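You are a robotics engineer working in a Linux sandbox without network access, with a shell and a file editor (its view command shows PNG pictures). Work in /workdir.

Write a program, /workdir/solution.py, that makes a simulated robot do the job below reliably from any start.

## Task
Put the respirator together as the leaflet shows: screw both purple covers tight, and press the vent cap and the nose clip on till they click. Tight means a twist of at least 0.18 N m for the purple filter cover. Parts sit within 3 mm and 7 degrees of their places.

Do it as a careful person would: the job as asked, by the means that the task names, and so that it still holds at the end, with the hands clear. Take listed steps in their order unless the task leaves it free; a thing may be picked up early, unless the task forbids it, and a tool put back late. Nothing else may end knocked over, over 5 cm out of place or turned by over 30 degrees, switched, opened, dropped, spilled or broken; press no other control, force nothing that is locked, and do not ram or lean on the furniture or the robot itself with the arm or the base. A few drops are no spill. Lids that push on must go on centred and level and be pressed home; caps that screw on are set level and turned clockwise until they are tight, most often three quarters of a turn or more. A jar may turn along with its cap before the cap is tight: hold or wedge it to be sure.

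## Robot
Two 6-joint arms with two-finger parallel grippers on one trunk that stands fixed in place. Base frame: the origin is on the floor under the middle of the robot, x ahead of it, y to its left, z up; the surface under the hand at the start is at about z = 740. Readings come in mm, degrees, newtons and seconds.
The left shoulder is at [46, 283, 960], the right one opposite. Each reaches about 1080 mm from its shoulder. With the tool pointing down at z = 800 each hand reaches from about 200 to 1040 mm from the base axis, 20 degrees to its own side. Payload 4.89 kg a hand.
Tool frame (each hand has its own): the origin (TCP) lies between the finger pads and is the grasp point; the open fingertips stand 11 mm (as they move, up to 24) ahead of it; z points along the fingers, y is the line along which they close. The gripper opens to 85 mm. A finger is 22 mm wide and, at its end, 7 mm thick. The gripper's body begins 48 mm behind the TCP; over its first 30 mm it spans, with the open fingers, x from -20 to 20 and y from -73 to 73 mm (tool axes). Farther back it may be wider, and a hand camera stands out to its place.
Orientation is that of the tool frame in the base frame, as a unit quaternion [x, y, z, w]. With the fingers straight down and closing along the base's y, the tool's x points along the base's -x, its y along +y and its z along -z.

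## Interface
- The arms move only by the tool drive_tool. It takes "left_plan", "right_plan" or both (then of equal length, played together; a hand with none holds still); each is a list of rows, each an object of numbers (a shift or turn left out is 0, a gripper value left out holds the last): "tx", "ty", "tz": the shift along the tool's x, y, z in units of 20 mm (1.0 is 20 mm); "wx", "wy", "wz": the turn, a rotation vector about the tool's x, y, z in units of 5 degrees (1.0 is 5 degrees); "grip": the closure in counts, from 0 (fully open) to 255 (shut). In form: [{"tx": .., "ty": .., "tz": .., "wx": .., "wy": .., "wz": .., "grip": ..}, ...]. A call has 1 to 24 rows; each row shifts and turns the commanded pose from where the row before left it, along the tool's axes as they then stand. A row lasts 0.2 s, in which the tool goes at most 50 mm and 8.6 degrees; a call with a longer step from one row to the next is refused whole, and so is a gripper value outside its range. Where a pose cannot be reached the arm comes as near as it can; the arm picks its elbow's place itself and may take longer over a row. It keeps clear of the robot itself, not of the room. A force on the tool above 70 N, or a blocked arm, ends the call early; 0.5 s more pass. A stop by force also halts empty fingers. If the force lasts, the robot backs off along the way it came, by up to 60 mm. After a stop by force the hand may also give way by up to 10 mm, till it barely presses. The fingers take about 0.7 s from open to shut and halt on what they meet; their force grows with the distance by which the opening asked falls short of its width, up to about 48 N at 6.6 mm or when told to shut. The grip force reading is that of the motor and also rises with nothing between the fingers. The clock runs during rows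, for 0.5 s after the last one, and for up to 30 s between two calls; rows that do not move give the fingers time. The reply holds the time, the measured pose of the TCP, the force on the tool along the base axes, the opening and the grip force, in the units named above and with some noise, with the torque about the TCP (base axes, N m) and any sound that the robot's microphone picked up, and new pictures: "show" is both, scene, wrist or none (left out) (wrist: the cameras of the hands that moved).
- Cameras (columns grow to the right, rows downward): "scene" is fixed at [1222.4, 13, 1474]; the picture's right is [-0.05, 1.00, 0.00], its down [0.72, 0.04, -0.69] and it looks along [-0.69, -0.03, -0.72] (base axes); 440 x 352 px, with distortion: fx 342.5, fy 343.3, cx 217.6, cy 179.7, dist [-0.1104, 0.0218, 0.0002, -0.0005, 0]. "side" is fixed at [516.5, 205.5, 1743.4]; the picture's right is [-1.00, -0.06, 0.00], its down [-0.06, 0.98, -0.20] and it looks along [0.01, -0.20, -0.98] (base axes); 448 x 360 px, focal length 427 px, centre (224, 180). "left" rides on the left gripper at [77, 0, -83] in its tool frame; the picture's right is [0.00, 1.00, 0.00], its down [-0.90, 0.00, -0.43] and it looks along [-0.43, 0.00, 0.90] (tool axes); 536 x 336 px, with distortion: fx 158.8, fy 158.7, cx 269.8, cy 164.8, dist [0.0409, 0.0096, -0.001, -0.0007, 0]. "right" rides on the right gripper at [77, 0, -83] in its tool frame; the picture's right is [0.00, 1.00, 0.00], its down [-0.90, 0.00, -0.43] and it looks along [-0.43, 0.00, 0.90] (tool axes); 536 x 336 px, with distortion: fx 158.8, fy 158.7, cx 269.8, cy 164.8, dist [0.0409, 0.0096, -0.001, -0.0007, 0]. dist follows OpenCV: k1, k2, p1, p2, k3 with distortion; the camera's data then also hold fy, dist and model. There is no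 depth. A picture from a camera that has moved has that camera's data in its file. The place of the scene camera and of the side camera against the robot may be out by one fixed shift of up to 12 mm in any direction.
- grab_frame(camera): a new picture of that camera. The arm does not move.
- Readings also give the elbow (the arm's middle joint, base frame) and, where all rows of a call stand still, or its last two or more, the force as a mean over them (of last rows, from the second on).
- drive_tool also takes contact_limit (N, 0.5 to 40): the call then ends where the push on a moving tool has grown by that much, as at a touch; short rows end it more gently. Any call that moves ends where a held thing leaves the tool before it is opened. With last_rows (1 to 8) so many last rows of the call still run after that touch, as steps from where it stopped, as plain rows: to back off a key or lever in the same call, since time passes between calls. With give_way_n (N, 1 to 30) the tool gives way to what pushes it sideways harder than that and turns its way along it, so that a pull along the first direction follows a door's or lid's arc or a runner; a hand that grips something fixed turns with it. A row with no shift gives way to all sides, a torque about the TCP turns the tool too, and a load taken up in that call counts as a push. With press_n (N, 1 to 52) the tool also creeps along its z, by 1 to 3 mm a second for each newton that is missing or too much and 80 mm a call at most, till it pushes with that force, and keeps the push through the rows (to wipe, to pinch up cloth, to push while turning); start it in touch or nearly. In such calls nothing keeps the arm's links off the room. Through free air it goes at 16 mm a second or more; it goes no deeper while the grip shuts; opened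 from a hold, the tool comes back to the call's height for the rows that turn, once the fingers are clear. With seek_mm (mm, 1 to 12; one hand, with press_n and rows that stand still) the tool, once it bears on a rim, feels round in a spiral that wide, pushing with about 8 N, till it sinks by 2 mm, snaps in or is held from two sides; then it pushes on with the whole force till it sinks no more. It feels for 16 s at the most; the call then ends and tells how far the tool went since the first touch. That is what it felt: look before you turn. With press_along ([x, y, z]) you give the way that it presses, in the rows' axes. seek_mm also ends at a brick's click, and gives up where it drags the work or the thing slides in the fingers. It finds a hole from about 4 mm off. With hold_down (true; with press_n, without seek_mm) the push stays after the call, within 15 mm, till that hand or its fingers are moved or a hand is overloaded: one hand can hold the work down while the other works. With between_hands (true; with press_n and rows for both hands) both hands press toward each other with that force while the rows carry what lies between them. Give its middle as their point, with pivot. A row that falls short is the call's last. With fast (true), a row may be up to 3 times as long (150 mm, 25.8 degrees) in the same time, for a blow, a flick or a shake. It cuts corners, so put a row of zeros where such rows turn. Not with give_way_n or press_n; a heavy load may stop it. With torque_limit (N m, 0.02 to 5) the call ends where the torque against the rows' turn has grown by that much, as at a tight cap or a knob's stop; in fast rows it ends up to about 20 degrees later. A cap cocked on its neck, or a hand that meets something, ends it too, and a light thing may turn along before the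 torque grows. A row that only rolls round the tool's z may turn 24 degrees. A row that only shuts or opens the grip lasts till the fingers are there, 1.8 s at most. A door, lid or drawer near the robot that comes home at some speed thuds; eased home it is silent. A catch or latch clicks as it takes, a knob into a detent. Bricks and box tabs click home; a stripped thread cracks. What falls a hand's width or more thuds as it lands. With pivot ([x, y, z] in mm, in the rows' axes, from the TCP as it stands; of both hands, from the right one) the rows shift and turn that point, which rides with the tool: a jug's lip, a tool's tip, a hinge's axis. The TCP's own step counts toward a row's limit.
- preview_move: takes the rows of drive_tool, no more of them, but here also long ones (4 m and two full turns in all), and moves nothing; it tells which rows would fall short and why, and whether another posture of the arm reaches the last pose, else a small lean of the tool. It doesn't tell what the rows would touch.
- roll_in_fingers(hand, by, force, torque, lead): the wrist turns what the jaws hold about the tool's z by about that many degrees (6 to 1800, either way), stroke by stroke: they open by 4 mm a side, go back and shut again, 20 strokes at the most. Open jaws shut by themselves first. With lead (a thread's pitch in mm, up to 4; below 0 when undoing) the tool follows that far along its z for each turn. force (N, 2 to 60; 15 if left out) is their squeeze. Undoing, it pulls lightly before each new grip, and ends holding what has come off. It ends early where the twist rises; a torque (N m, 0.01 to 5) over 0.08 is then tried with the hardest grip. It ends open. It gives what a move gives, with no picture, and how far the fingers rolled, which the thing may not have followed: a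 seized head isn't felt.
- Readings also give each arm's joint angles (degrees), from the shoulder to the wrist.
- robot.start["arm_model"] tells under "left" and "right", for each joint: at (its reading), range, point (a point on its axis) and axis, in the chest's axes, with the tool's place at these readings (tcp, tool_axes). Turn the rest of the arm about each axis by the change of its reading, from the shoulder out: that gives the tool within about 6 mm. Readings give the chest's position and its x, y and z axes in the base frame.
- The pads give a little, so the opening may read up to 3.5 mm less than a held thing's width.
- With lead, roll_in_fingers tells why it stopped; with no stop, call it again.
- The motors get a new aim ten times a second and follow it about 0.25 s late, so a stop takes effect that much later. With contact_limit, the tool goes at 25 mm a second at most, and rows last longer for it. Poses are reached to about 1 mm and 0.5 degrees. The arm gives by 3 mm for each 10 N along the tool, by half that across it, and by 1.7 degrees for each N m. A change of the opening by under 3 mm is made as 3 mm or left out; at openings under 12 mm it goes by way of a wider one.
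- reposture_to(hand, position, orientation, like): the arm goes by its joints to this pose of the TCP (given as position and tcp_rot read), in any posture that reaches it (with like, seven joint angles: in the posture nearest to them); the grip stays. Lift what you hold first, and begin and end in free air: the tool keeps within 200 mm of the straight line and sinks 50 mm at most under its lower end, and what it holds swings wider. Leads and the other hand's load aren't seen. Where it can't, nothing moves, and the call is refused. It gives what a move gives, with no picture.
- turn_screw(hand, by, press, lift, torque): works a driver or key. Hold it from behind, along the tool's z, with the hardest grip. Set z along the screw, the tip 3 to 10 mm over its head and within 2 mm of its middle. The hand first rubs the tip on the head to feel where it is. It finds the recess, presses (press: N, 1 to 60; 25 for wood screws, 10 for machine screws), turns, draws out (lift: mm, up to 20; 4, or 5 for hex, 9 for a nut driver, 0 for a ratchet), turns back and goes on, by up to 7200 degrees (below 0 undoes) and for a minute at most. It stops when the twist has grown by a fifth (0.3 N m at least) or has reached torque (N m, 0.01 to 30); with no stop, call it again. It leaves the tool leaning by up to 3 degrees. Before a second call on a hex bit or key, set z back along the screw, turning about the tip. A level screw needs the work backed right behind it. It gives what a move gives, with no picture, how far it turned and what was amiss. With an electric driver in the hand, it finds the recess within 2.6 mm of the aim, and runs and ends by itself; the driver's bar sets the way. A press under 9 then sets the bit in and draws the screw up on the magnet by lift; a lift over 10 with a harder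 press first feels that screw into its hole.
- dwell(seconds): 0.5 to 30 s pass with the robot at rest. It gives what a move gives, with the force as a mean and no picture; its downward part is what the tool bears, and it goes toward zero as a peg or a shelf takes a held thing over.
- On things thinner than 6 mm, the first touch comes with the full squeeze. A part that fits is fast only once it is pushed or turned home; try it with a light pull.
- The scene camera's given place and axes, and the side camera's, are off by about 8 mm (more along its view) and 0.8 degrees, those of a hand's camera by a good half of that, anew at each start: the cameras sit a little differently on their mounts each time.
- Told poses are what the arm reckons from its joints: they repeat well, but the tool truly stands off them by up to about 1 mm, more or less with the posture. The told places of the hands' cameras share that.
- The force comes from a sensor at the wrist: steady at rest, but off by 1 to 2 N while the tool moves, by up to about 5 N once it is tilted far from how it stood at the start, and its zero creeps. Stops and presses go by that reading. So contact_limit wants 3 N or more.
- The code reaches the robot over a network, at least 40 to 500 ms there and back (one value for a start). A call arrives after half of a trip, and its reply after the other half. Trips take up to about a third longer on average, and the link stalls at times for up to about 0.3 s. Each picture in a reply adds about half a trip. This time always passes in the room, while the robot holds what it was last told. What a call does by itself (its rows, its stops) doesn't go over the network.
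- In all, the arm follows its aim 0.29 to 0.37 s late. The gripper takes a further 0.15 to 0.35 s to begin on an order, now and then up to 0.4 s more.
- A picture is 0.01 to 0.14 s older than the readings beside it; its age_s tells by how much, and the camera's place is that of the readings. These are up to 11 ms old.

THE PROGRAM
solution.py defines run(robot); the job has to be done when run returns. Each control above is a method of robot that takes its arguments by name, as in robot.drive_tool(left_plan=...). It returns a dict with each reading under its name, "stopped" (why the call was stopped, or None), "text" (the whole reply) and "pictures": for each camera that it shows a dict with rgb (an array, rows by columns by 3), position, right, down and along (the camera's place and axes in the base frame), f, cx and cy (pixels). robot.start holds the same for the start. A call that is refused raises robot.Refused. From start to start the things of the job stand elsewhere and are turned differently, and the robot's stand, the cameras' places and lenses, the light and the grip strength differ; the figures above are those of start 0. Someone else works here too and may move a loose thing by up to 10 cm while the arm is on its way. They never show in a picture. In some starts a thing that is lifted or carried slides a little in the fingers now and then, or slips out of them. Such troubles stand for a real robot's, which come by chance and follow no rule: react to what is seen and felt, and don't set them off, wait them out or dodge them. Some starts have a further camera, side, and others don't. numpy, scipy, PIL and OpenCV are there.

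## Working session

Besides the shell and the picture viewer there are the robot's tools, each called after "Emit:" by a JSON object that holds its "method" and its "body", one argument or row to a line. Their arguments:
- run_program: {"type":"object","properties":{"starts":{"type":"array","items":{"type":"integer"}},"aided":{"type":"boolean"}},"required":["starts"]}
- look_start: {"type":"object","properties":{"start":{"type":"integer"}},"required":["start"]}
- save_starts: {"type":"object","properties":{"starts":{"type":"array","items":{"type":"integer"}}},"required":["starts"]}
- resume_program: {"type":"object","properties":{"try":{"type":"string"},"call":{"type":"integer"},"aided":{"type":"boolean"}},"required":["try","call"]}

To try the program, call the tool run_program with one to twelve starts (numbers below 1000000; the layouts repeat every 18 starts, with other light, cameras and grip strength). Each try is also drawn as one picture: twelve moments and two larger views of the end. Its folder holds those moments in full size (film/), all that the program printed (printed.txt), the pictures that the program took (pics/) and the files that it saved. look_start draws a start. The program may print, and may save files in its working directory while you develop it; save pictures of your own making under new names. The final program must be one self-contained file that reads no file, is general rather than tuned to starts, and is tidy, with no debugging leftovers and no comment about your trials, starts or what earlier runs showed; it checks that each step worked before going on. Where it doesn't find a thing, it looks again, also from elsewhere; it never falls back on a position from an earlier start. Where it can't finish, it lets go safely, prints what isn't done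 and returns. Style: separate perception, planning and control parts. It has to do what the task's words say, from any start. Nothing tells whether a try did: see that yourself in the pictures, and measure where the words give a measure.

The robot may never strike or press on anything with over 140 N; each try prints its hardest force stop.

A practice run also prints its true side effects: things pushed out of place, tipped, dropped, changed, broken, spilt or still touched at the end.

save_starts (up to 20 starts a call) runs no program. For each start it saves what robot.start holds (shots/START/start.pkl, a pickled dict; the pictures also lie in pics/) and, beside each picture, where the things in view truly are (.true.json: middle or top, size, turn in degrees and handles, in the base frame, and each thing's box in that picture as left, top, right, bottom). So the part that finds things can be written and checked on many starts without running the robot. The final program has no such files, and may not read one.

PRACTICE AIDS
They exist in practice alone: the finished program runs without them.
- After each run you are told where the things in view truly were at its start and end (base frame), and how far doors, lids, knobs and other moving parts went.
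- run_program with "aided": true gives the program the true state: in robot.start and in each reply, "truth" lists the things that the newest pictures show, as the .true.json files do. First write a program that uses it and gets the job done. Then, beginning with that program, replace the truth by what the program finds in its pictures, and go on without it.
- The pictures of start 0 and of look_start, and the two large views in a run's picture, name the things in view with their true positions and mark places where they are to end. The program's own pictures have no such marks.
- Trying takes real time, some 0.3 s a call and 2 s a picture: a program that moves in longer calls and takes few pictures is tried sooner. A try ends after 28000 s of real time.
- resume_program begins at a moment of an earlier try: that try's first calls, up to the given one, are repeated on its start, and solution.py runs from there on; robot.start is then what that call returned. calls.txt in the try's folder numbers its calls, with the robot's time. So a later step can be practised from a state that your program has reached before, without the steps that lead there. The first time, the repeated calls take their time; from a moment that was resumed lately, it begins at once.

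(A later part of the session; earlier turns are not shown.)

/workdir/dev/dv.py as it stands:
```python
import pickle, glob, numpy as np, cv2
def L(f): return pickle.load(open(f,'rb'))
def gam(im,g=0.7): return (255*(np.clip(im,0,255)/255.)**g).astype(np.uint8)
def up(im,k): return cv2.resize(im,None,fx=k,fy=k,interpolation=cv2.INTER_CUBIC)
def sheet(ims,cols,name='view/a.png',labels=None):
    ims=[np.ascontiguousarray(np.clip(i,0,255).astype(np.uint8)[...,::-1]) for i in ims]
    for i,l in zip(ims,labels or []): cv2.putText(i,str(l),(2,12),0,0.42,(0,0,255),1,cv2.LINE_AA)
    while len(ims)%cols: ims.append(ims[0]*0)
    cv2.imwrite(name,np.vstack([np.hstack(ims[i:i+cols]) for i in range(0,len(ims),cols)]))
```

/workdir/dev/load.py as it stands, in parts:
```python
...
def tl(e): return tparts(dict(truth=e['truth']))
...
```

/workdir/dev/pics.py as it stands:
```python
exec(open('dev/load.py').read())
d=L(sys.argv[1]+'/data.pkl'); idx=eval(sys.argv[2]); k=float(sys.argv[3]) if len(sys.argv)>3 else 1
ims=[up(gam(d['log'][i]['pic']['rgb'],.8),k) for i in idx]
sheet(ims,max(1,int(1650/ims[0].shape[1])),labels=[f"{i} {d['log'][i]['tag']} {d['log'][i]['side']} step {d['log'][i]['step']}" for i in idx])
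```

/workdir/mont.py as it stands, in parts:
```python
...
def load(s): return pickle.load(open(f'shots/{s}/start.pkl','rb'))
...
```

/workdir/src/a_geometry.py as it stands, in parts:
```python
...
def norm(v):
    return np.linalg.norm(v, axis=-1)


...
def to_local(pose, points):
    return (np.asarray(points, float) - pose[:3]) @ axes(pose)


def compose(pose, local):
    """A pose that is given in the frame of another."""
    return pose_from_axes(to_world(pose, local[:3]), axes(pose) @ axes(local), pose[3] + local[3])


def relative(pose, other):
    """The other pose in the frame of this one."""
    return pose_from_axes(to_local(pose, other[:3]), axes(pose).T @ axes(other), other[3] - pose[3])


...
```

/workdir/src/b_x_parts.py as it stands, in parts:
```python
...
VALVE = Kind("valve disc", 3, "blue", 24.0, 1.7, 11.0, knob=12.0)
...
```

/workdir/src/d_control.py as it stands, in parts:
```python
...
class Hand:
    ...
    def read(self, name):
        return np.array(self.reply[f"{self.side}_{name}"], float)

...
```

Emit:
{"method": "run_program", "body": {
  "starts": [1,2,3,4,5,6],
  "aided": true
}}

```text
start 1: the program ran to its end; ended at 837 s after 435 calls; force stops 0; side effects: none; picture: runs/018_start1/film.png
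truly, at the start (base frame, mm): respirator mask middle [783.0, -42.0, 789.0], turned -115.0 degrees; blue valve disc middle [895.0, 31.0, 754.0], turned -107.0 degrees; blue valve disc middle [454.0, -58.0, 751.0], turned 72.0 degrees; blue valve disc middle [438.0, -153.0, 754.0], turned -154.0 degrees; orange sealing ring middle [755.0, 136.0, 759.0], turned -135.0 degrees; grey filter cartridge middle [639.0, -165.0, 762.0], turned -119.0 degrees; white filter disc middle [851.0, 175.0, 759.0], turned -135.0 degrees; orange sealing ring middle [543.0, -76.0, 759.0], turned -135.0 degrees; grey filter cartridge middle [710.0, -229.0, 762.0], turned 120.0 degrees; white filter disc middle [504.0, -172.0, 759.0], turned -135.0 degrees; purple filter cover middle [890.0, 259.0, 769.0], turned 175.0 degrees; purple filter cover middle [550.0, -320.0, 769.0], turned 10.0 degrees; silver vent cap middle [1018.0, 54.0, 759.0], turned -17.0 degrees; yellow nose clip middle [651.0, 47.0, 755.0], turned -62.0 degrees; leaflet middle [906.0, -268.0, 873.0], turned -134.0 degrees; teal project board middle [716.0, -37.0, 748.0], turned -135.0 degrees
truly, at the end (base frame, mm): respirator mask middle [783.0, -42.0, 789.0], turned -115.0 degrees; blue valve disc middle [764.0, -83.0, 822.0], turned -107.0 degrees; blue valve disc middle [803.0, 0.0, 822.0], turned 87.0 degrees; blue valve disc middle [736.0, -19.0, 824.0], turned -153.0 degrees; orange sealing ring middle [763.0, -83.0, 819.0], turned -85.0 degrees; grey filter cartridge middle [639.0, -165.0, 762.0], turned -119.0 degrees; white filter disc middle [851.0, 175.0, 759.0], turned -135.0 degrees; orange sealing ring middle [802.0, 0.0, 819.0], turned -130.0 degrees; grey filter cartridge middle [710.0, -229.0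, 762.0], turned 120.0 degrees; white filter disc middle [504.0, -172.0, 759.0], turned -135.0 degrees; purple filter cover middle [890.0, 259.0, 769.0], turned 176.0 degrees; purple filter cover middle [550.0, -320.0, 769.0], turned 10.0 degrees; silver vent cap middle [1018.0, 54.0, 759.0], turned -17.0 degrees; yellow nose clip middle [825.0, -61.0, 817.0], turned -115.0 degrees; teal project board middle [716.0, -37.0, 748.0], turned -135.0 degrees; leaflet middle [906.0, -268.0, 873.0], turned -134.0 degrees
calibrated left [ 2.7  2.9  3.8  0.1  0.3 -0.3] mask [782.3 -42.2 749.  245.    0.    0. ]
calibrated right [-1.8 -2.8 -0.7  0.3  0.2 -0.1] mask [783.2 -41.9 749.  244.9   0.    0. ]
stock ring:1.00 cover:1.00 cover:1.00 disc:1.00 ring:1.00 disc:0.99 clip:0.99 cartridge:0.99 disc:0.98 disc:0.98 disc:0.97 cartridge:0.66 cap:0.57
[30] t=196 pick valve disc left at [893.7  29.8 825.8 210.3   3.5   1.9] hold [ 1.6 -0.  27.   0.  -4.   0. ] w=12.4 g=17.3
   ferried to [ 615.  -252.1  749.   210.     0.     0. ]
[33] t=238 pick valve disc right at [ 616.4 -253.   825.4  180.1    0.    -0.1] hold [-0.7  0.  26.5  0.   0.   0. ] w=11.5 g=19.9
   rests [0.3 0.1 4.2] [-0.9  0.4  0.2]
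   tamp 6 [ 0.6 -0.3 -0.9] False
[38] t=291 pick valve disc right at [421.9 -24.6 804.3 133.7  28.7 -30. ] hold [-0.1  0.  26.3  0.   0.   0. ] w=12.4 g=19.5
   rests [-0.7  0.8 -0.4] [-1.4 -0.8  1.2]
   tamp 6 [ 0.3  0.7 -1.7] False
[42] t=337 pick valve disc right at [ 438.9 -153.1  825.1  139.9    0.1    0.1] hold [-0.5 -0.  26.1  0.   0.   0. ] w=11.5 g=19.5
   rests [-0.4  0.2 -0.3] [-0.9 -0.5  0.6]
   tamp 6 [-0.7  0.4 -1.3] False
[46] t=391 pick sealing ring left at [754.6 135.7 827.8 180.1   0.2   0. ] hold [ 0.1  0.  22.1  0.   0.   0. ] w=42.0 g=2.3
   rests [-0.4  0.6 -0.9] [ 0.   0.  -0.4]
   tamp 6 [ 0.1  0.1 -0.3] False
[50] t=445 pick sealing ring right at [543.6 -77.3 827.8 179.9   0.1   0.1] hold [-0.3  0.  22.2  0.   0.   0. ] w=42.0 g=1.4
   rests [-0.3  0.4  0.5] [-1.4 -0.6  0.5]
   tamp 6 [-0.6  0.4 -0.1] False
[54] t=495 pick nose clip right at [651.   45.9 826.7 117.6  -0.2  -0.4] hold [-0.1 -0.  27.3  0.   0.   0. ] w=19.9 g=18.3
   rests [-0.3 -0.1  3.9] [-0.7 -1.2  0.5]
   tamp 20 [0.8 0.1 0.8] False
     * 519.7 ['heard: snap'] 
   tamp 35 [ 0.3 -0.4 -0.2] True
  !pick: Failed no loose vent cap is in sight
no loose vent cap is in sight
  !pick: Failed no loose vent cap is in sight
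no loose vent cap is in sight
  !pick: Failed no loose vent cap is in sight
no loose vent cap is in sight
cpu 78 pics 99

start 2: the program ran to its end; ended at 420 s after 278 calls; force stops 0; side effects: none; picture: runs/018_start2/film.png
truly, at the start (base frame, mm): respirator mask middle [716.0, -37.0, 789.0], turned -135.0 degrees; blue valve disc middle [875.0, 40.0, 754.0], turned -134.0 degrees; blue valve disc middle [824.0, 3.0, 754.0], turned -4.0 degrees; blue valve disc middle [558.0, -271.0, 754.0], turned -50.0 degrees; orange sealing ring middle [720.0, 171.0, 759.0], turned -135.0 degrees; grey filter cartridge middle [614.0, 153.0, 762.0], turned 62.0 degrees; white filter disc middle [815.0, 210.0, 759.0], turned -135.0 degrees; orange sealing ring middle [508.0, -41.0, 759.0], turned -135.0 degrees; grey filter cartridge middle [658.0, -166.0, 762.0], turned 152.0 degrees; white filter disc middle [469.0, -136.0, 759.0], turned -135.0 degrees; purple filter cover middle [784.0, 101.0, 769.0], turned 62.0 degrees; purple filter cover middle [419.0, -209.0, 769.0], turned -119.0 degrees; silver vent cap middle [985.0, 148.0, 759.0], turned 62.0 degrees; yellow nose clip middle [491.0, 37.0, 755.0], turned 59.0 degrees; teal project board middle [681.0, -2.0, 748.0], turned -135.0 degrees; leaflet middle [960.0, -142.0, 873.0], turned -141.0 degrees
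truly, at the end (base frame, mm): respirator mask middle [716.0, -38.0, 789.0], turned -135.0 degrees; blue valve disc middle [749.0, -5.0, 822.0], turned -128.0 degrees; blue valve disc middle [684.0, -70.0, 822.0], turned 1.0 degrees; blue valve disc middle [680.0, -1.0, 824.0], turned -53.0 degrees; orange sealing ring middle [749.0, -6.0, 819.0], turned -130.0 degrees; grey filter cartridge middle [615.0, 153.0, 762.0], turned 62.0 degrees; white filter disc middle [815.0, 210.0, 759.0], turned -135.0 degrees; orange sealing ring middle [684.0, -70.0, 819.0], turned -135.0 degrees; grey filter cartridge middle [658.0, -166.0, 762.0], turned 152.0 degrees; white filter disc middle [469.0, -136.0, 759.0], turned -135.0 degrees; purple filter cover middle [784.0, 101.0, 769.0], turned 62.0 degrees; purple filter cover middle [419.0, -209.0, 769.0], turned -119.0 degrees; silver vent cap middle [985.0, 150.0, 759.0], turned 92.0 degrees; yellow nose clip middle [749.0, -70.0, 817.0], turned 45.0 degrees; small red hexagon middle [1162.0, 295.0, 748.0], turned -135.0 degrees; black packet middle [1221.0, 227.0, 749.0], turned -132.0 degrees
  2.7 -0.2  0.2  0.   0.3] mask [715.9 -38.5 749.  224.9   0.    0. ]
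stock cover:1.00 ring:1.00 ring:0.99 disc:0.99 cap:0.99 cover:0.99 cartridge:0.97 disc:0.97 disc:0.95 disc:0.95 disc:0.92 clip:0.74 cartridge:0.30
[30] t=164 pick valve disc left at [823.2   1.6 825.5 219.9  -0.1  -0. ] hold [-0.2  0.  26.6  0.   0.   0. ] w=12.5 g=18.7
   rests [ 0.  -0.3 -0.6] [-0.8  0.6  0.6]
   tamp 6 [ 0.2 -0.4 -1.1] False
[34] t=205 pick valve disc left at [873.9  38.4 825.9 249.6   0.2  -0. ] hold [-0.   0.  26.5  0.   0.   0. ] w=11.5 g=19.1
   rests [ 0.4 -0.1 -1. ] [-1.4  0.3  2.3]
   tamp 6 [-0.2 -0.3 -0.4] False
[38] t=250 pick valve disc right at [ 556.9 -272.4  826.2  179.9   -0.    -0. ] hold [ 0.1  0.  26.4  0.   0.   0. ] w=12.5 g=16.5
   rests [0.1 0.4 5.6] [-0.4  0.2  0.6]
   tamp 6 [ 0.2  0.3 -1. ] False
[42] t=290 pick sealing ring right at [507.6 -42.6 828.4 179.9   0.1  -0. ] hold [-0.1 -0.  22.   0.   0.   0. ] w=42.5 g=2.1
   rests [ 0.1  0.4 -0.7] [-0.2 -0.2  0.2]
   tamp 6 [ 0.2  0.3 -0.3] False
[46] t=335 pick sealing ring left at [718.6 170.  828.1 179.8   0.2   0.3] hold [ 0.1 -0.  22.4  0.   0.   0. ] w=42.0 g=1.9
   rests [-0.4 -0.3 -0.4] [-1.1  0.   0.4]
   tamp 6 [-0.1 -0.1 -0.7] False
[50] t=375 pick nose clip left at [488.9  36.7 825.8 238.8  -0.2   0.1] hold [-0.4 -0.  27.   0.   0.   0. ] w=20.0 g=18.0
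   rests [ 0.3 -0.   1.2] [-1.4  0.1  1.7]
   tamp 20 [ 0.6 -0.5  0.8] False
     * 396.4 ['heard: snap'] 
   tamp 35 [ 0.5 -0.2 -0.5] True
     * 420.1 [] stopped in row 3 (left hand): the held thing left the tool; the commanded pose is now the measured one
  !pick: Dropped 
Traceback (most recent call last):
  File "solution.py", line 1197, in run
    try: JOB[0].run()
         ~~~~~~~~~~^^
  File "solution.py", line 1139, in run
    self.attempt(step)
    ~~~~~~~~~~~~^^^^^^
  File "solution.py", line 1128, in attempt
    hand, hold = self.pick(step.kind)
                 ~~~~~~~~~^^^^^^^^^^^
  File "solution.py", line 1174, in _w
    try: r = inner(self, *a, **k)
             ~~~~~^^^^^^^^^^^^^^^
  File "solution.py", line 1082, in pick
    hand.move(hover(tool, part.pose), step=20.0)
    ~~~~~~~~~^^^^^^^^^^^^^^^^^^^^^^^^^^^^^^^^^^^
  File "solution.py", line 838, in move
    if self._follow(path, step):
       ~~~~~~~~~~~~^^^^^^^^^^^^
  File "solution.py", line 829, in _follow
    stopped = self._drive(rows[first:first + 24], **options)
  File "solution.py", line 810, in _drive
    raise Dropped()
<run_path>.Dropped
cpu 29 pics 54

start 3: the program ran to its end; ended at 971 s after 529 calls; force stops 0; side effects: none; picture: runs/018_start3/film.png
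truly, at the start (base frame, mm): respirator mask middle [681.0, -2.0, 789.0], turned -135.0 degrees; blue valve disc middle [602.0, 202.0, 754.0], turned 89.0 degrees; blue valve disc middle [709.0, 303.0, 754.0], turned -68.0 degrees; blue valve disc middle [774.0, 153.0, 754.0], turned -158.0 degrees; orange sealing ring middle [684.0, 206.0, 759.0], turned -135.0 degrees; grey filter cartridge middle [905.0, 102.0, 762.0], turned 41.0 degrees; white filter disc middle [780.0, 245.0, 759.0], turned -135.0 degrees; orange sealing ring middle [472.0, -6.0, 759.0], turned -135.0 degrees; grey filter cartridge middle [616.0, -156.0, 762.0], turned 8.0 degrees; white filter disc middle [433.0, -101.0, 759.0], turned -135.0 degrees; purple filter cover middle [886.0, 237.0, 769.0], turned 104.0 degrees; purple filter cover middle [469.0, -219.0, 769.0], turned -54.0 degrees; silver vent cap middle [790.0, 336.0, 759.0], turned -93.0 degrees; yellow nose clip middle [378.0, -121.0, 755.0], turned -23.0 degrees; teal project board middle [646.0, 33.0, 748.0], turned -135.0 degrees; leaflet middle [908.0, -134.0, 873.0], turned -127.0 degrees
truly, at the end (base frame, mm): respirator mask middle [681.0, -1.0, 789.0], turned -135.0 degrees; blue valve disc middle [649.0, -33.0, 822.0], turned 88.0 degrees; blue valve disc middle [644.0, 36.0, 824.0], turned -68.0 degrees; blue valve disc middle [713.0, 31.0, 822.0], turned -159.0 degrees; orange sealing ring middle [714.0, 31.0, 819.0], turned -135.0 degrees; grey filter cartridge middle [714.0, 31.0, 835.0], turned 41.0 degrees; white filter disc middle [649.0, -34.0, 848.0], turned -135.0 degrees; orange sealing ring middle [649.0, -33.0, 819.0], turned -135.0 degrees; grey filter cartridge middle [649.0, -33.0, 835.0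], turned 7.0 degrees; white filter disc middle [714.0, 31.0, 848.0], turned -136.0 degrees; purple filter cover middle [649.0, -34.0, 843.0], turned 96.0 degrees; purple filter cover middle [714.0, 31.0, 843.0], turned -69.0 degrees; silver vent cap middle [644.0, 36.0, 824.0], turned -93.0 degrees; yellow nose clip middle [714.0, -34.0, 817.0], turned 45.0 degrees
[472.9  -5.1 828.4 179.8  -0.   -0. ] hold [-0.2 -0.  22.2  0.   0.   0. ] w=42.2 g=2.5
   rests [ 0.4 -0.2  0.1] [ 0.1  0.2 -0.2]
   tamp 6 [ 0.  -0.1 -0.9] False
[46] t=383 pick sealing ring left at [683.5 206.3 828.2 179.8  -0.1   0. ] hold [ 0.7 -0.  22.1  0.   0.   0. ] w=42.2 g=2.1
   rests [-0.1 -0.2 -0.5] [-0.6  0.4  0.2]
   tamp 6 [-0.1 -0.2 -0.2] False
[50] t=432 pick nose clip right at [ 378.2 -120.9  826.4  157.2   -0.1    0. ] hold [-0.1  0.  27.   0.   0.   0. ] w=20.1 g=20.0
   rests [-0.2  0.3  4. ] [-0.1 -0.1  0.1]
   tamp 20 [0.3 0.7 0.6] False
     * 458.1 ['heard: snap'] 
   tamp 35 [ 0.1  0.7 -0.5] True
[54] t=488 pick vent cap left at [789.6 335.5 831.4 180.   -0.   -0. ] hold [-0.1  0.  32.2  0.   0.   0. ] w=38.8 g=19.7
   rests [-0.4  0.5  0. ] [-0.6  0.6  0.9]
   tamp 20 [ 0.4 -0.1  0.1] False
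     * 513.3 ['heard: snap'] 
   tamp 35 [ 0.  -0.2 -1. ] True
[58] t=544 pick filter cartridge right at [ 615.6 -156.2  834.7  180.3   -0.    -0. ] hold [-0.1  0.  36.   0.   0.   0. ] w=51.7 g=19.6
   rests [-0.  -0.1  1.9] [ 1.   0.9 -0.2]
   tamp 20 [ 0.6  0.1 -2.5] False
[62] t=599 pick filter cartridge left at [906.  101.4 835.  180.1   0.   -0.1] hold [ 0.3 -0.  35.2  0.   0.   0. ] w=51.7 g=18.9
   rests [ 0.3 -0.   1.3] [ 0.4 -0.8 -1.8]
   tamp 20 [ 0.3 -0.5 -4.3] False
[66] t=644 pick filter disc left at [780.  245.7 830.3 179.5  -0.   -0.2] hold [ 0.2 -0.  22.8  0.   0.   0. ] w=46.0 g=19.1
   rests [-0.2  0.1  0.3] [-0.2 -0.7  0.6]
   tamp 5 [-0.1 -0.3 -0.2] False
[70] t=694 pick filter disc right at [ 433.8 -101.2  829.6  180.1   -0.    -0. ] hold [-0.3  0.  22.8  0.   0.   0. ] w=46.0 g=19.1
   rests [-0.2 -0.3  0.2] [0.3 1.  0.4]
   tamp 5 [-1.1  0.  -0.2] False
[74] t=749 pick filter cover left at [887.3 236.6 831.4 220.   -0.1   0.2] hold [ 0.   0.  32.6  0.   0.   0. ] w=66.1 g=19.7
   rests [-0.5  0.4 -0.9] [ 0.3 -0.4  1.3]
     * 821.3 [] stopped in row 21 (left hand): the torque grew by the amount asked; the commanded pose is now the measured one
   turned 731.3000000000001 -6.5 [0.1 0.2 0.6]
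   tamp 5 [-0.3 -0.2 -0.9] False
[78] t=866 pick filter cover right at [ 470.  -218.7  831.9  180.1   -0.    -0. ] hold [-0.1 -0.  32.2  0.   0.   0. ] w=65.7 g=19.6
   rests [ 1.1  0.2 -0.2] [ 3.5  2.9 -2.2]
     * 941.7 [] stopped in row 8 (right hand): the torque grew by the amount asked; the commanded pose is now the measured one
   turned 738.1 -7.600000000000023 [-0.3  0.4  0.6]
   tamp 5 [ 0.2  0.2 -1. ] False
cpu 39 pics 81

start 4: the program ran to its end; ended at 883 s after 544 calls; force stops 0; side effects: none; picture: runs/018_start4/film.png
truly, at the start (base frame, mm): respirator mask middle [681.0, -73.0, 789.0], turned -135.0 degrees; blue valve disc middle [595.0, 59.0, 754.0], turned 44.0 degrees; blue valve disc middle [821.0, -22.0, 754.0], turned 53.0 degrees; blue valve disc middle [433.0, -275.0, 754.0], turned -126.0 degrees; orange sealing ring middle [684.0, 136.0, 759.0], turned -135.0 degrees; grey filter cartridge middle [704.0, 227.0, 762.0], turned -108.0 degrees; white filter disc middle [780.0, 175.0, 759.0], turned -135.0 degrees; orange sealing ring middle [472.0, -76.0, 759.0], turned -135.0 degrees; grey filter cartridge middle [354.0, -124.0, 762.0], turned -121.0 degrees; white filter disc middle [433.0, -172.0, 759.0], turned -135.0 degrees; purple filter cover middle [551.0, -21.0, 769.0], turned 130.0 degrees; purple filter cover middle [554.0, -162.0, 769.0], turned -17.0 degrees; silver vent cap middle [928.0, 63.0, 759.0], turned -166.0 degrees; yellow nose clip middle [557.0, -322.0, 755.0], turned -52.0 degrees; teal project board middle [646.0, -37.0, 748.0], turned -135.0 degrees; leaflet middle [898.0, -209.0, 873.0], turned -138.0 degrees
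truly, at the end (base frame, mm): respirator mask middle [679.0, -72.0, 789.0], turned -136.0 degrees; blue valve disc middle [646.0, -104.0, 822.0], turned 40.0 degrees; blue valve disc middle [712.0, -40.0, 822.0], turned 47.0 degrees; blue valve disc middle [643.0, -35.0, 824.0], turned -132.0 degrees; orange sealing ring middle [713.0, -40.0, 819.0], turned -136.0 degrees; grey filter cartridge middle [713.0, -40.0, 835.0], turned -109.0 degrees; white filter disc middle [647.0, -104.0, 848.0], turned -137.0 degrees; orange sealing ring middle [647.0, -104.0, 819.0], turned -142.0 degrees; grey filter cartridge middle [647.0, -104.0, 835.0], turned -121.0 degrees; white filter disc middle [712.0, -40.0, 848.0], turned -136.0 degrees; purple filter cover middle [646.0, -104.0, 843.0], turned 115.0 degrees; purple filter cover middle [712.0, -40.0, 843.0], turned -30.0 degrees; silver vent cap middle [643.0, -35.0, 824.0], turned 179.0 degrees; yellow nose clip middle [711.0, -105.0, 817.0], turned -136.0 degrees
5 180.3  -0.   -0. ] hold [-0.2  0.  22.7  0.   0.   0. ] w=40.5 g=2.3
   rests [ 0.5 -0.1 -0.2] [-0.1  0.9  0.4]
   tamp 6 [ 0.  -0.1 -0. ] False
[50] t=377 pick nose clip right at [ 557.2 -321.8  825.4  128.6   -0.2    0.1] hold [-0.4 -0.  27.1  0.   0.   0. ] w=20.0 g=18.8
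   rests [0.5 0.1 0.4] [-0.5  0.7  0.7]
   tamp 20 [ 0.5 -0.1  0.2] False
   tamp 35 [ 0.5 -0.2  0. ] False
     * 401.5 ['heard: snap'] 
   tamp 45 [ 0.3 -0.3 -0.8] True
[54] t=428 pick vent cap left at [927.4  65.2 833.  300.    4.   -6.9] hold [-3.4 -0.  33.8  0.   8.   0. ] w=38.3 g=17.8
   ferried to [ 500.6 -280.4  749.   285.     0.     0. ]
[57] t=465 pick vent cap right at [ 498.6 -278.7  832.   180.    -0.2    0.2] hold [ 0.7  0.  32.7  0.   0.   0. ] w=38.9 g=17.6
   rests [ 0.5 -0.2  4.3] [-1.1 -0.6  0.6]
     * 486.6 ['heard: snap'] 
   tamp 20 [ 0.   0.5 -1.1] True
[61] t=506 pick filter cartridge right at [ 354.3 -123.2  834.9  179.8   -0.1   -0.1] hold [-0.  -0.  35.7  0.   0.   0. ] w=51.6 g=17.6
   rests [ 0.2 -0.   0.8] [ 0.7  0.4 -2.4]
   tamp 20 [ 0.3  0.1 -3.5] False
[65] t=549 pick filter cartridge left at [704.4 227.  834.3 180.1  -0.    0.1] hold [-0.3 -0.  35.8  0.   0.   0. ] w=52.1 g=17.2
   rests [ 0.5  0.3 -0.2] [-0.1  0.9  1.1]
   tamp 20 [-0.1  0.2 -3. ] False
[69] t=591 pick filter disc left at [779.7 174.5 830.5 180.    0.1   0.2] hold [ 0.2  0.  23.3  0.   0.   0. ] w=45.9 g=18.3
   rests [-0.2 -0.4  0.1] [-0.1  0.3  1.5]
   tamp 5 [-0.4 -0.7 -0.3] False
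[73] t=635 pick filter disc right at [ 433.3 -171.2  830.   179.9   -0.    -0. ] hold [-0.3 -0.  23.4  0.   0.   0. ] w=45.9 g=17.4
   rests [ 0.2 -0.3 -0.5] [-0.5 -0.6  1.8]
   tamp 5 [-0.3  0.1 -0.7] False
[77] t=674 pick filter cover right at [552.2 -20.  830.8 179.9  -0.1   0. ] hold [-0.4  0.  32.   0.   0.   0. ] w=65.6 g=18.0
   rests [-0.1 -0.5 -0.5] [0.2 0.4 1.4]
     * 739.4 [] stopped in row 7 (right hand): the torque grew by the amount asked; the commanded pose is now the measured one
   turned 737.4999999999999 -6.600000000000023 [-0.   0.7  0.7]
   tamp 5 [ 0.6 -0.6 -1.3] False
[81] t=778 pick filter cover right at [ 553.9 -162.3  831.4   90.1   -0.3   -0.2] hold [ 0.3  0.  32.6  0.   0.   0. ] w=65.6 g=18.6
   rests [ 0.1 -0.4 -0.4] [-0.3 -0.3  2. ]
     * 859.2 [] stopped in row 6 (right hand): the torque grew by the amount asked; the commanded pose is now the measured one
   turned 732.2000000000002 -6.2000000000000455 [-0.1 -0.   0.5]
   tamp 5 [ 0.2  0.3 -1.1] False
cpu 42 pics 84

start 5: the program ran to its end; ended at 911 s after 556 calls; force stops 0; side effects: none; picture: runs/018_start5/film.png
truly, at the start (base frame, mm): respirator mask middle [746.0, -33.0, 789.0], turned 130.0 degrees; blue valve disc middle [617.0, 88.0, 754.0], turned -154.0 degrees; blue valve disc middle [744.0, 276.0, 754.0], turned -118.0 degrees; blue valve disc middle [559.0, -101.0, 754.0], turned 151.0 degrees; orange sealing ring middle [720.0, 171.0, 759.0], turned -135.0 degrees; grey filter cartridge middle [791.0, 100.0, 762.0], turned -135.0 degrees; white filter disc middle [815.0, 210.0, 759.0], turned -135.0 degrees; orange sealing ring middle [508.0, -41.0, 759.0], turned -135.0 degrees; grey filter cartridge middle [617.0, -156.0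, 762.0], turned -172.0 degrees; white filter disc middle [469.0, -136.0, 759.0], turned -135.0 degrees; purple filter cover middle [932.0, 105.0, 769.0], turned -31.0 degrees; purple filter cover middle [531.0, -295.0, 769.0], turned 29.0 degrees; silver vent cap middle [667.0, 213.0, 759.0], turned -176.0 degrees; yellow nose clip middle [592.0, -228.0, 755.0], turned 164.0 degrees; teal project board middle [681.0, -2.0, 748.0], turned -135.0 degrees
truly, at the end (base frame, mm): respirator mask middle [746.0, -34.0, 789.0], turned 130.0 degrees; blue valve disc middle [717.0, 2.0, 822.0], turned -160.0 degrees; blue valve disc middle [786.0, 0.0, 824.0], turned -122.0 degrees; blue valve disc middle [776.0, -68.0, 822.0], turned 148.0 degrees; orange sealing ring middle [717.0, 2.0, 819.0], turned -141.0 degrees; grey filter cartridge middle [718.0, 1.0, 835.0], turned -140.0 degrees; white filter disc middle [717.0, 1.0, 848.0], turned -140.0 degrees; orange sealing ring middle [776.0, -68.0, 819.0], turned -140.0 degrees; grey filter cartridge middle [776.0, -68.0, 835.0], turned -177.0 degrees; white filter disc middle [776.0, -68.0, 848.0], turned -141.0 degrees; purple filter cover middle [717.0, 2.0, 843.0], turned -76.0 degrees; purple filter cover middle [776.0, -69.0, 843.0], turned 20.0 degrees; silver vent cap middle [786.0, 0.0, 824.0], turned 178.0 degrees; yellow nose clip middle [711.0, -63.0, 817.0], turned 129.0 degrees
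ng ring right at [508.1 -39.7 828.5 180.    0.2  -0.3] hold [-0.1 -0.  22.   0.   0.   0. ] w=42.3 g=2.0
   rests [-0.2  0.3 -0.9] [ 0.4  0.3 -0.3]
   tamp 6 [-0.4 -0.  -0.2] False
[50] t=383 pick nose clip right at [ 591.7 -227.7  825.9  164.1   -0.    -0. ] hold [ 0.1  0.  27.1  0.   0.   0. ] w=19.9 g=16.8
   rests [-0.1  0.2  3.8] [0.7 0.5 0.6]
     * 405.1 ['heard: snap'] 
   tamp 20 [ 0.3  0.5 -0.5] True
[54] t=430 pick vent cap left at [667.5 212.7 831.9 180.2  -0.1   0.1] hold [-0.2 -0.  32.7  0.   0.   0. ] w=38.8 g=17.8
   rests [-0.3 -0.   0.1] [ 0.2 -0.3  1.2]
   tamp 20 [ 0.3 -0.  -0.2] False
     * 453.0 ['heard: snap'] 
   tamp 35 [-0.1  0.2 -1.6] True
[58] t=474 pick filter cartridge left at [790.8 100.  834.7 210.    0.2   0.1] hold [ 0.   0.  35.8  0.   0.   0. ] w=52.1 g=17.8
   rests [ 0.5  0.4 -1. ] [ 0.8 -0.9 -2. ]
   tamp 20 [ 0.2 -0.2 -4.4] False
[62] t=518 pick filter cartridge right at [ 617.2 -154.7  834.5  180.1   -0.5    0.2] hold [-0.6 -0.  35.   0.   0.   0. ] w=51.4 g=17.7
   rests [ 0.4 -0.3  1.8] [ 0.6  0.4 -1.9]
   tamp 20 [ 0.6 -0.4 -3.1] False
[66] t=562 pick filter disc left at [815.5 208.9 830.4 179.8   0.    0.1] hold [-0.3  0.  23.1  0.   0.   0. ] w=45.8 g=17.3
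   rests [ 0.1 -0.1 -0.2] [-0.5 -0.5  1. ]
   tamp 5 [ 0.6 -0.2 -0.5] False
[70] t=606 pick filter disc right at [ 469.  -135.6  830.3  180.    -0.1   -0.1] hold [-0.4 -0.  23.4  0.   0.   0. ] w=45.8 g=17.3
   rests [ 0.  -0.  -0.5] [0.4 0.5 3.9]
   tamp 5 [ 0.1  0.3 -0.2] False
[74] t=655 pick filter cover left at [931.8 104.5 832.4 330.2   3.6  -1.7] hold [-1.4  0.  33.1  0.   4.   0. ] w=66.1 g=20.6
   ferried to [ 590.1 -176.8  749.   300.     0.     0. ]
[77] t=691 pick filter cover right at [ 590.9 -175.2  831.2  180.2    0.1   -0.1] hold [ 0.2 -0.  32.2  0.   0.   0. ] w=65.5 g=17.5
   rests [-0.  -0.7 -0.2] [0.2 0.4 0. ]
     * 757.3 [] stopped in row 8 (right hand): the torque grew by the amount asked; the commanded pose is now the measured one
   turned 731.9000000000001 -6.300000000000068 [-0.1  0.1  0.5]
   tamp 5 [-0.1 -0.7 -0.8] False
[81] t=794 pick filter cover right at [ 532.  -295.2  831.3   80.     0.     0.2] hold [-0.5 -0.  32.   0.   0.   0. ] w=65.5 g=17.5
   rests [-0.1 -0.4 -0.5] [ 0.5  0.  -0.6]
     * 880.0 [] stopped in row 6 (right hand): the torque grew by the amount asked; the commanded pose is now the measured one
   turned 746.1999999999999 -11.399999999999977 [-0.2  0.6  0.5]
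   tamp 5 [ 0.  -0.1 -0.9] False
cpu 42 pics 84

start 6: the program ran to its end; ended at 306 s after 191 calls; force stops 0; side effects: respirator board is still touched; resp seal1 is still touched; picture: runs/018_start6/film.png
truly, at the start (base frame, mm): respirator mask middle [725.0, -64.0, 789.0], turned 50.0 degrees; blue valve disc middle [831.0, 306.0, 754.0], turned -111.0 degrees; blue valve disc middle [542.0, 16.0, 754.0], turned 120.0 degrees; blue valve disc middle [651.0, 109.0, 754.0], turned 66.0 degrees; orange sealing ring middle [720.0, 171.0, 759.0], turned -135.0 degrees; grey filter cartridge middle [901.0, 221.0, 762.0], turned 39.0 degrees; white filter disc middle [815.0, 210.0, 759.0], turned -135.0 degrees; orange sealing ring middle [508.0, -41.0, 759.0], turned -135.0 degrees; grey filter cartridge middle [832.0, 72.0, 762.0], turned 172.0 degrees; white filter disc middle [469.0, -136.0, 759.0], turned -135.0 degrees; purple filter cover middle [972.0, 90.0, 769.0], turned 164.0 degrees; purple filter cover middle [507.0, -264.0, 769.0], turned -153.0 degrees; silver vent cap middle [766.0, 255.0, 759.0], turned 26.0 degrees; yellow nose clip middle [404.0, -184.0, 755.0], turned 130.0 degrees; teal project board middle [681.0, -2.0, 748.0], turned -135.0 degrees; leaflet middle [894.0, -234.0, 873.0], turned -132.0 degrees
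truly, at the end (base frame, mm): respirator mask middle [725.0, -64.0, 789.0], turned 50.0 degrees; blue valve disc middle [764.0, -98.0, 824.0], turned -115.0 degrees; blue valve disc middle [754.0, -30.0, 822.0], turned 124.0 degrees; blue valve disc middle [696.0, -100.0, 822.0], turned 62.0 degrees; orange sealing ring middle [720.0, 171.0, 759.0], turned -135.0 degrees; grey filter cartridge middle [901.0, 221.0, 762.0], turned 39.0 degrees; white filter disc middle [815.0, 210.0, 759.0], turned -135.0 degrees; orange sealing ring middle [508.0, -42.0, 759.0], turned -135.0 degrees; grey filter cartridge middle [832.0, 72.0, 762.0], turned 172.0 degrees; white filter disc middle [469.0, -136.0, 759.0], turned -135.0 degrees; purple filter cover middle [972.0, 90.0, 769.0], turned 164.0 degrees; purple filter cover middle [507.0, -264.0, 769.0], turned -153.0 degrees; silver vent cap middle [766.0, 255.0, 759.0], turned 26.0 degrees; yellow nose clip middle [404.0, -184.0, 755.0], turned 130.0 degrees; teal project board middle [681.0, -2.0, 748.0], turned -135.0 degrees; leaflet middle [894.0, -234.0, 873.0], turned -132.0 degrees
calibrated left [ 2.3  1.5 -3.6 -0.4  0.1  0.4] mask [724.2 -64.5 749.   50.1   0.    0. ]
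calibrated right [ 0.9 -3.1  0.9 -0.   0.2 -0.2] mask [726.  -65.4 749.   50.1   0.    0. ]
stock ring:1.00 ring:1.00 cover:1.00 cartridge:1.00 disc:1.00 disc:1.00 clip:1.00 cartridge:0.99 disc:0.98 disc:0.98 disc:0.97 cap:0.94 cover:0.81
[30] t=171 pick valve disc left at [540.5  15.5 825.7 180.1   0.   -0.1] hold [ 0.2 -0.  26.7  0.   0.   0. ] w=12.0 g=18.0
   rests [-0.2 -0.  -1.2] [ 0.2 -0.2  0.9]
   tamp 6 [ 0.3 -0.1 -0.9] False
[34] t=213 pick valve disc left at [649.7 108.7 825.5 190.   -0.   -0. ] hold [ 0.  -0.  26.3  0.   0.   0. ] w=12.0 g=16.9
   rests [ 0.2 -0.1 -0.5] [0.1 0.3 0.8]
   tamp 6 [ 0.2 -0.1 -1.6] False
[38] t=257 pick valve disc left at [830.4 305.4 825.5 190.1   0.5  -0.1] hold [ 0.   0.  26.4  0.   0.   0. ] w=12.0 g=17.9
   rests [-0.2  0.4 -1.1] [-0.9  0.8  6.3]
   tamp 6 [ 0.4  0.4 -1. ] False
     * 305.5 [] stopped in row 1 (right hand): the held thing left the tool; the commanded pose is now the measured one
  !pick: Dropped 
Traceback (most recent call last):
  File "solution.py", line 1197, in run
    try: JOB[0].run()
         ~~~~~~~~~~^^
  File "solution.py", line 1139, in run
    self.attempt(step)
    ~~~~~~~~~~~~^^^^^^
  File "solution.py", line 1128, in attempt
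    hand, hold = self.pick(step.kind)
                 ~~~~~~~~~^^^^^^^^^^^
  File "solution.py", line 1174, in _w
    try: r = inner(self, *a, **k)
             ~~~~~^^^^^^^^^^^^^^^
  File "solution.py", line 1079, in pick
    hand.grip(handling.shut)
    ~~~~~~~~~^^^^^^^^^^^^^^^
  File "solution.py", line 872, in grip
    self._drive([{"grip": float(counts)}])
    ~~~~~~~~~~~^^^^^^^^^^^^^^^^^^^^^^^^^^^
  File "solution.py", line 810, in _drive
    raise Dropped()
<run_path>.Dropped
cpu 24 pics 42
```

```bash
cd /workdir && python3 - <<'E'
exec(open('dev/load.py').read())
d=L('runs/018_start1/data.pkl')
for i in range(54,70):
    e=d['log'][i]; print(i,e['tag'],e['side'],e['pose'])
E
python3 dev/pics.py runs/018_start1 "[0,5,55,56,57,58]" 1.5; tail -12 runs/018_start2/calls.txt | cut -c1-250
```

```text
54 locate_mask right [ 813.8  -102.2   951.8   117.58   -0.14   -0.45]
55 place right [824.6  -61.7  889.9   64.68   0.29   0.18]
56 locate left [997.8   81.2  899.2  329.88  23.62  -5.52]
57 sweep right [ 513.4  -240.2   965.2   224.77   -0.12   -0.3 ]
58 sweep right [ 620.1  -133.9   965.9   225.28    0.06    0.15]
59 sweep right [725.8  -28.1  965.8  225.28   0.06   0.15]
60 sweep left [702.9  -50.8  966.8   45.03   0.11   0.04]
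61 sweep left [808.1   54.   965.7   45.03   0.04  -0.11]
62 sweep left [902.6  174.5  965.6   30.13  -0.08  -0.14]
63 locate left [995.9   45.3  895.5    0.12  27.08  -6.57]
64 sweep right [ 513.5  -240.1  1025.9   224.77   -0.11   -0.04]
65 sweep right [ 619.9  -134.   1026.1   224.77   -0.11   -0.04]
66 sweep right [ 726.4   -27.9  1026.    224.92   -0.11   -0.04]
67 sweep left [ 701.3   -52.8  1026.8    45.03   -0.     -0.  ]
68 sweep left [ 807.6    54.   1026.1    45.03   -0.11   -0.04]
69 sweep left [ 902.6   189.7  1021.5    14.95    4.1    -0.39]
267 405.9 s drive_tool
268 408.0 s drive_tool
269 409.1 s dwell
270 409.2 s grab_frame
271 410.4 s drive_tool
272 413.0 s drive_tool
273 413.9 s drive_tool
274 414.9 s drive_tool
275 415.8 s drive_tool
276 417.3 s drive_tool
277 418.6 s drive_tool
278 420.1 s drive_tool
```

View /workdir/view/a.png

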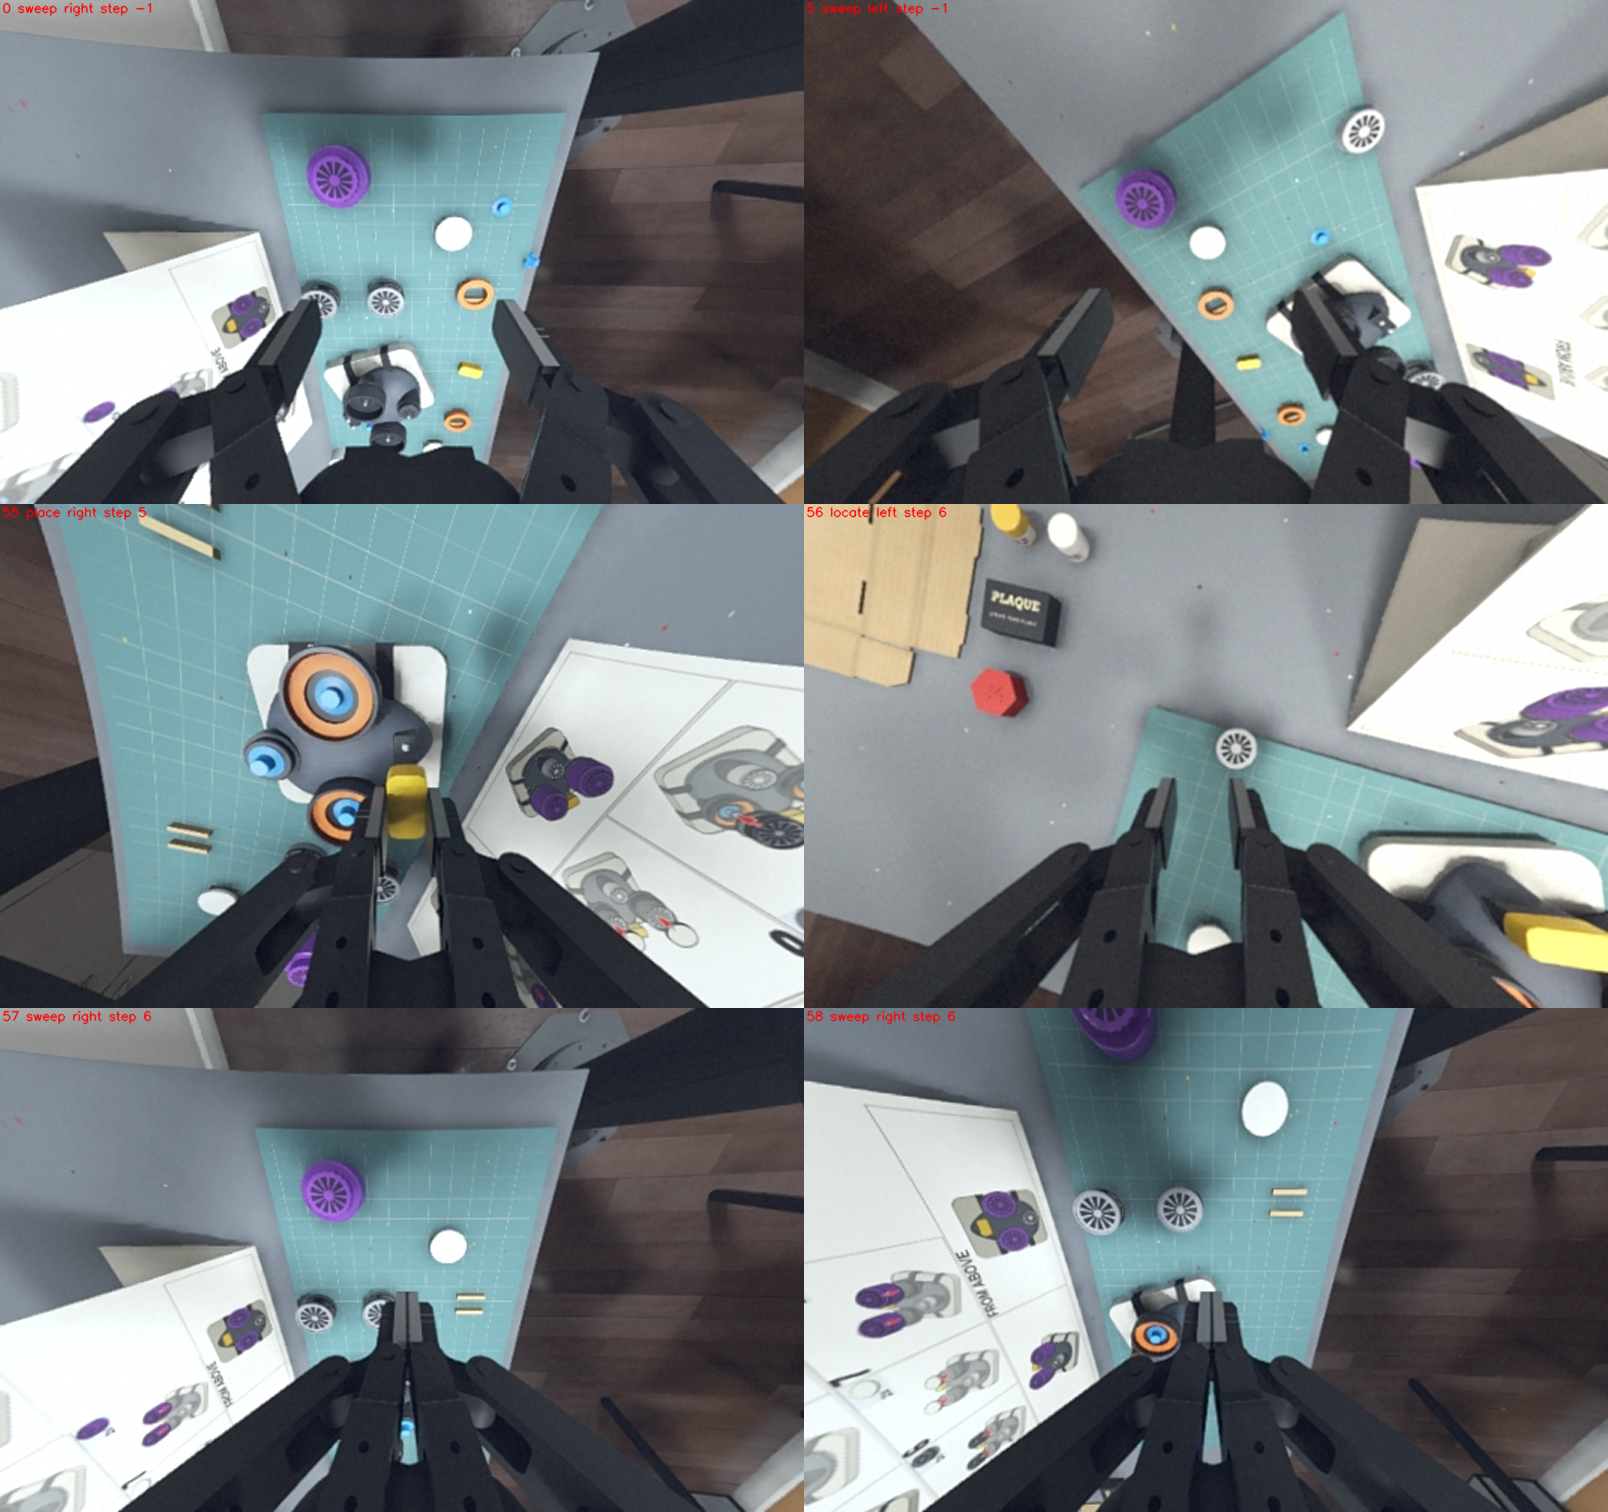

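```bash
cd /workdir && cat > dev/t_hold.py <<'E'
exec(open('dev/load.py').read())
for f in sorted(sum([glob.glob(a+'/data.pkl') for a in sys.argv[1:]],[])):
    d=L(f); out=[]
    for i,e in enumerate(d['log']):
        if e['tag'] in('place','ferry') and e['truth']:
            exp=compose(e['pose'],relative(e['hold'],np.zeros(6)))
            c=[(norm(np.array(t['centre'])-exp[:3]),k,t) for k,t in tl(e)]
            if not c: continue
            _,k,t=min(c,key=lambda a:a[0])
            dd=to_local(exp,t['centre'])-[0,0,k.height/2]
            out.append(f"{i}:{k.name.split()[-1] if k is not VALVE else 'valve'}{dd.round(1)}")
    print(f.split('/')[1],' '.join(out))
E
python3 dev/t_hold.py "runs/018*"; python3 - <<'E'
exec(open('/workdir/dev/load.py').read())
d=L('/workdir/runs/018_start5/data.pkl')
print(d['log'][55]['truth'][:3])
idx=[i for i,e in enumerate(d['log']) if e['tag'] in ('place','ferry')]
ims=[up(gam(d['log'][i]['pic']['rgb'][60:300,150:390],.7),1.7) for i in idx]
sheet(ims,4,labels=idx)
E
```

```text
018_start1 30:valve[-0.6 -0.1  0.3] 34:valve[0.2 0.2 0.6] 39:valve[-0.8  0.8  0.6] 43:valve[ 0.3 -0.3  0.1] 47:ring[ 0.2 -0.3 -0.1] 51:ring[0.8 0.6 0.3] 55:clip[0.6 0.  0.4]
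018_start2 31:valve[-1.9 -0.1  0.1] 35:valve[-1.9  0.8 -0.1] 39:valve[-0.1 -0.1  0.4] 43:ring[-0.5  0.6  0.3] 47:ring[-1.6 -0.3 -1.2] 51:clip[-2.   0.2 -0.4]
018_start3 31:valve[-0.3  0.6 -0.1] 35:valve[-0.2  0.  -0.2] 39:valve[0.2 0.1 0. ] 43:ring[ 0.3 -0.5  0.2] 47:ring[-0.3  0.1 -0.2] 51:clip[-0.2  0.2 -0.2] 55:cap[ 0.2  0.5 -0.2] 59:cartridge[0.1 0.1 0.6] 63:cartridge[ 1.   0.4 -0.2] 67:disc[-0.4  0.6 -0.3] 71:disc[-0.2 -0.6 -0.4] 75:cover[0.6 0.1 0.9] 79:cover[ 1.   0.  -0.5]
018_start4 31:valve[-0.3 -0.4 -2.6] 35:valve[-0.2  0.6  0.1] 39:valve[-0.6 -0.4  0.6] 43:ring[-0.7 -0.4 -0.5] 47:ring[ 0.5 -0.1  0.4] 51:clip[-0.7 -0.2  0. ] 54:cap[-0.5  0.3 -0.3] 58:cap[-0.1  0.4  0.5] 62:cartridge[ 0.3 -0.2  0.4] 66:cartridge[ 0.6  0.5 -0.1] 70:disc[0.8 0.4 0.4] 74:disc[-0.5  0.1  0.6] 78:cover[ 0.9 -0.1 -0.3] 82:cover[ 0.8 -0.5  0.1]
018_start5 31:valve[-0.3 -0.3  0.4] 35:valve[-0.2 -0.   0.5] 39:valve[-0.4  0.2  0.1] 43:ring[ 0.3 -0.2  0.5] 47:ring[-0.2  0.2 -0.2] 51:clip[-0.1 -0.5  0. ] 55:cap[ 0.2 -0.1  0.5] 59:cartridge[-0.5 -0.4 -0.1] 63:cartridge[ 0.4 -0.3  0.4] 67:disc[ 0.4  0.  -0.3] 71:disc[-0.4  0.1  0.5] 74:cover[-1.5  0.9  0.3] 78:cover[ 1.2  0.2 -0.4] 82:cover[-0.2 -0.3 -0.3]
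018_start6 31:valve[-0.6  0.5  0.2] 35:valve[-0.2  0.2  0.4] 39:valve[-0.3  0.5  0.3]
[{'name': 'respirator mask', 'centre': [746.0, -33.0, 789.0], 'size': [152.0, 160.0, 80.0], 'yaw': 130.0, 'tilt': 0, 'foot_top_z': [749.0, 829.0]}, {'name': 'blue valve disc', 'centre': [717.0, 2.0, 822.0], 'size': [24.0, 24.0, 11.0], 'yaw': -160.0, 'tilt': 0, 'foot_top_z': [817.0, 828.0]}, {'name': 'blue valve disc', 'centre': [786.0, 0.0, 824.0], 'size': [24.0, 24.0, 11.0], 'yaw': -122.0, 'tilt': 0, 'foot_top_z': [819.0, 830.0]}]
```

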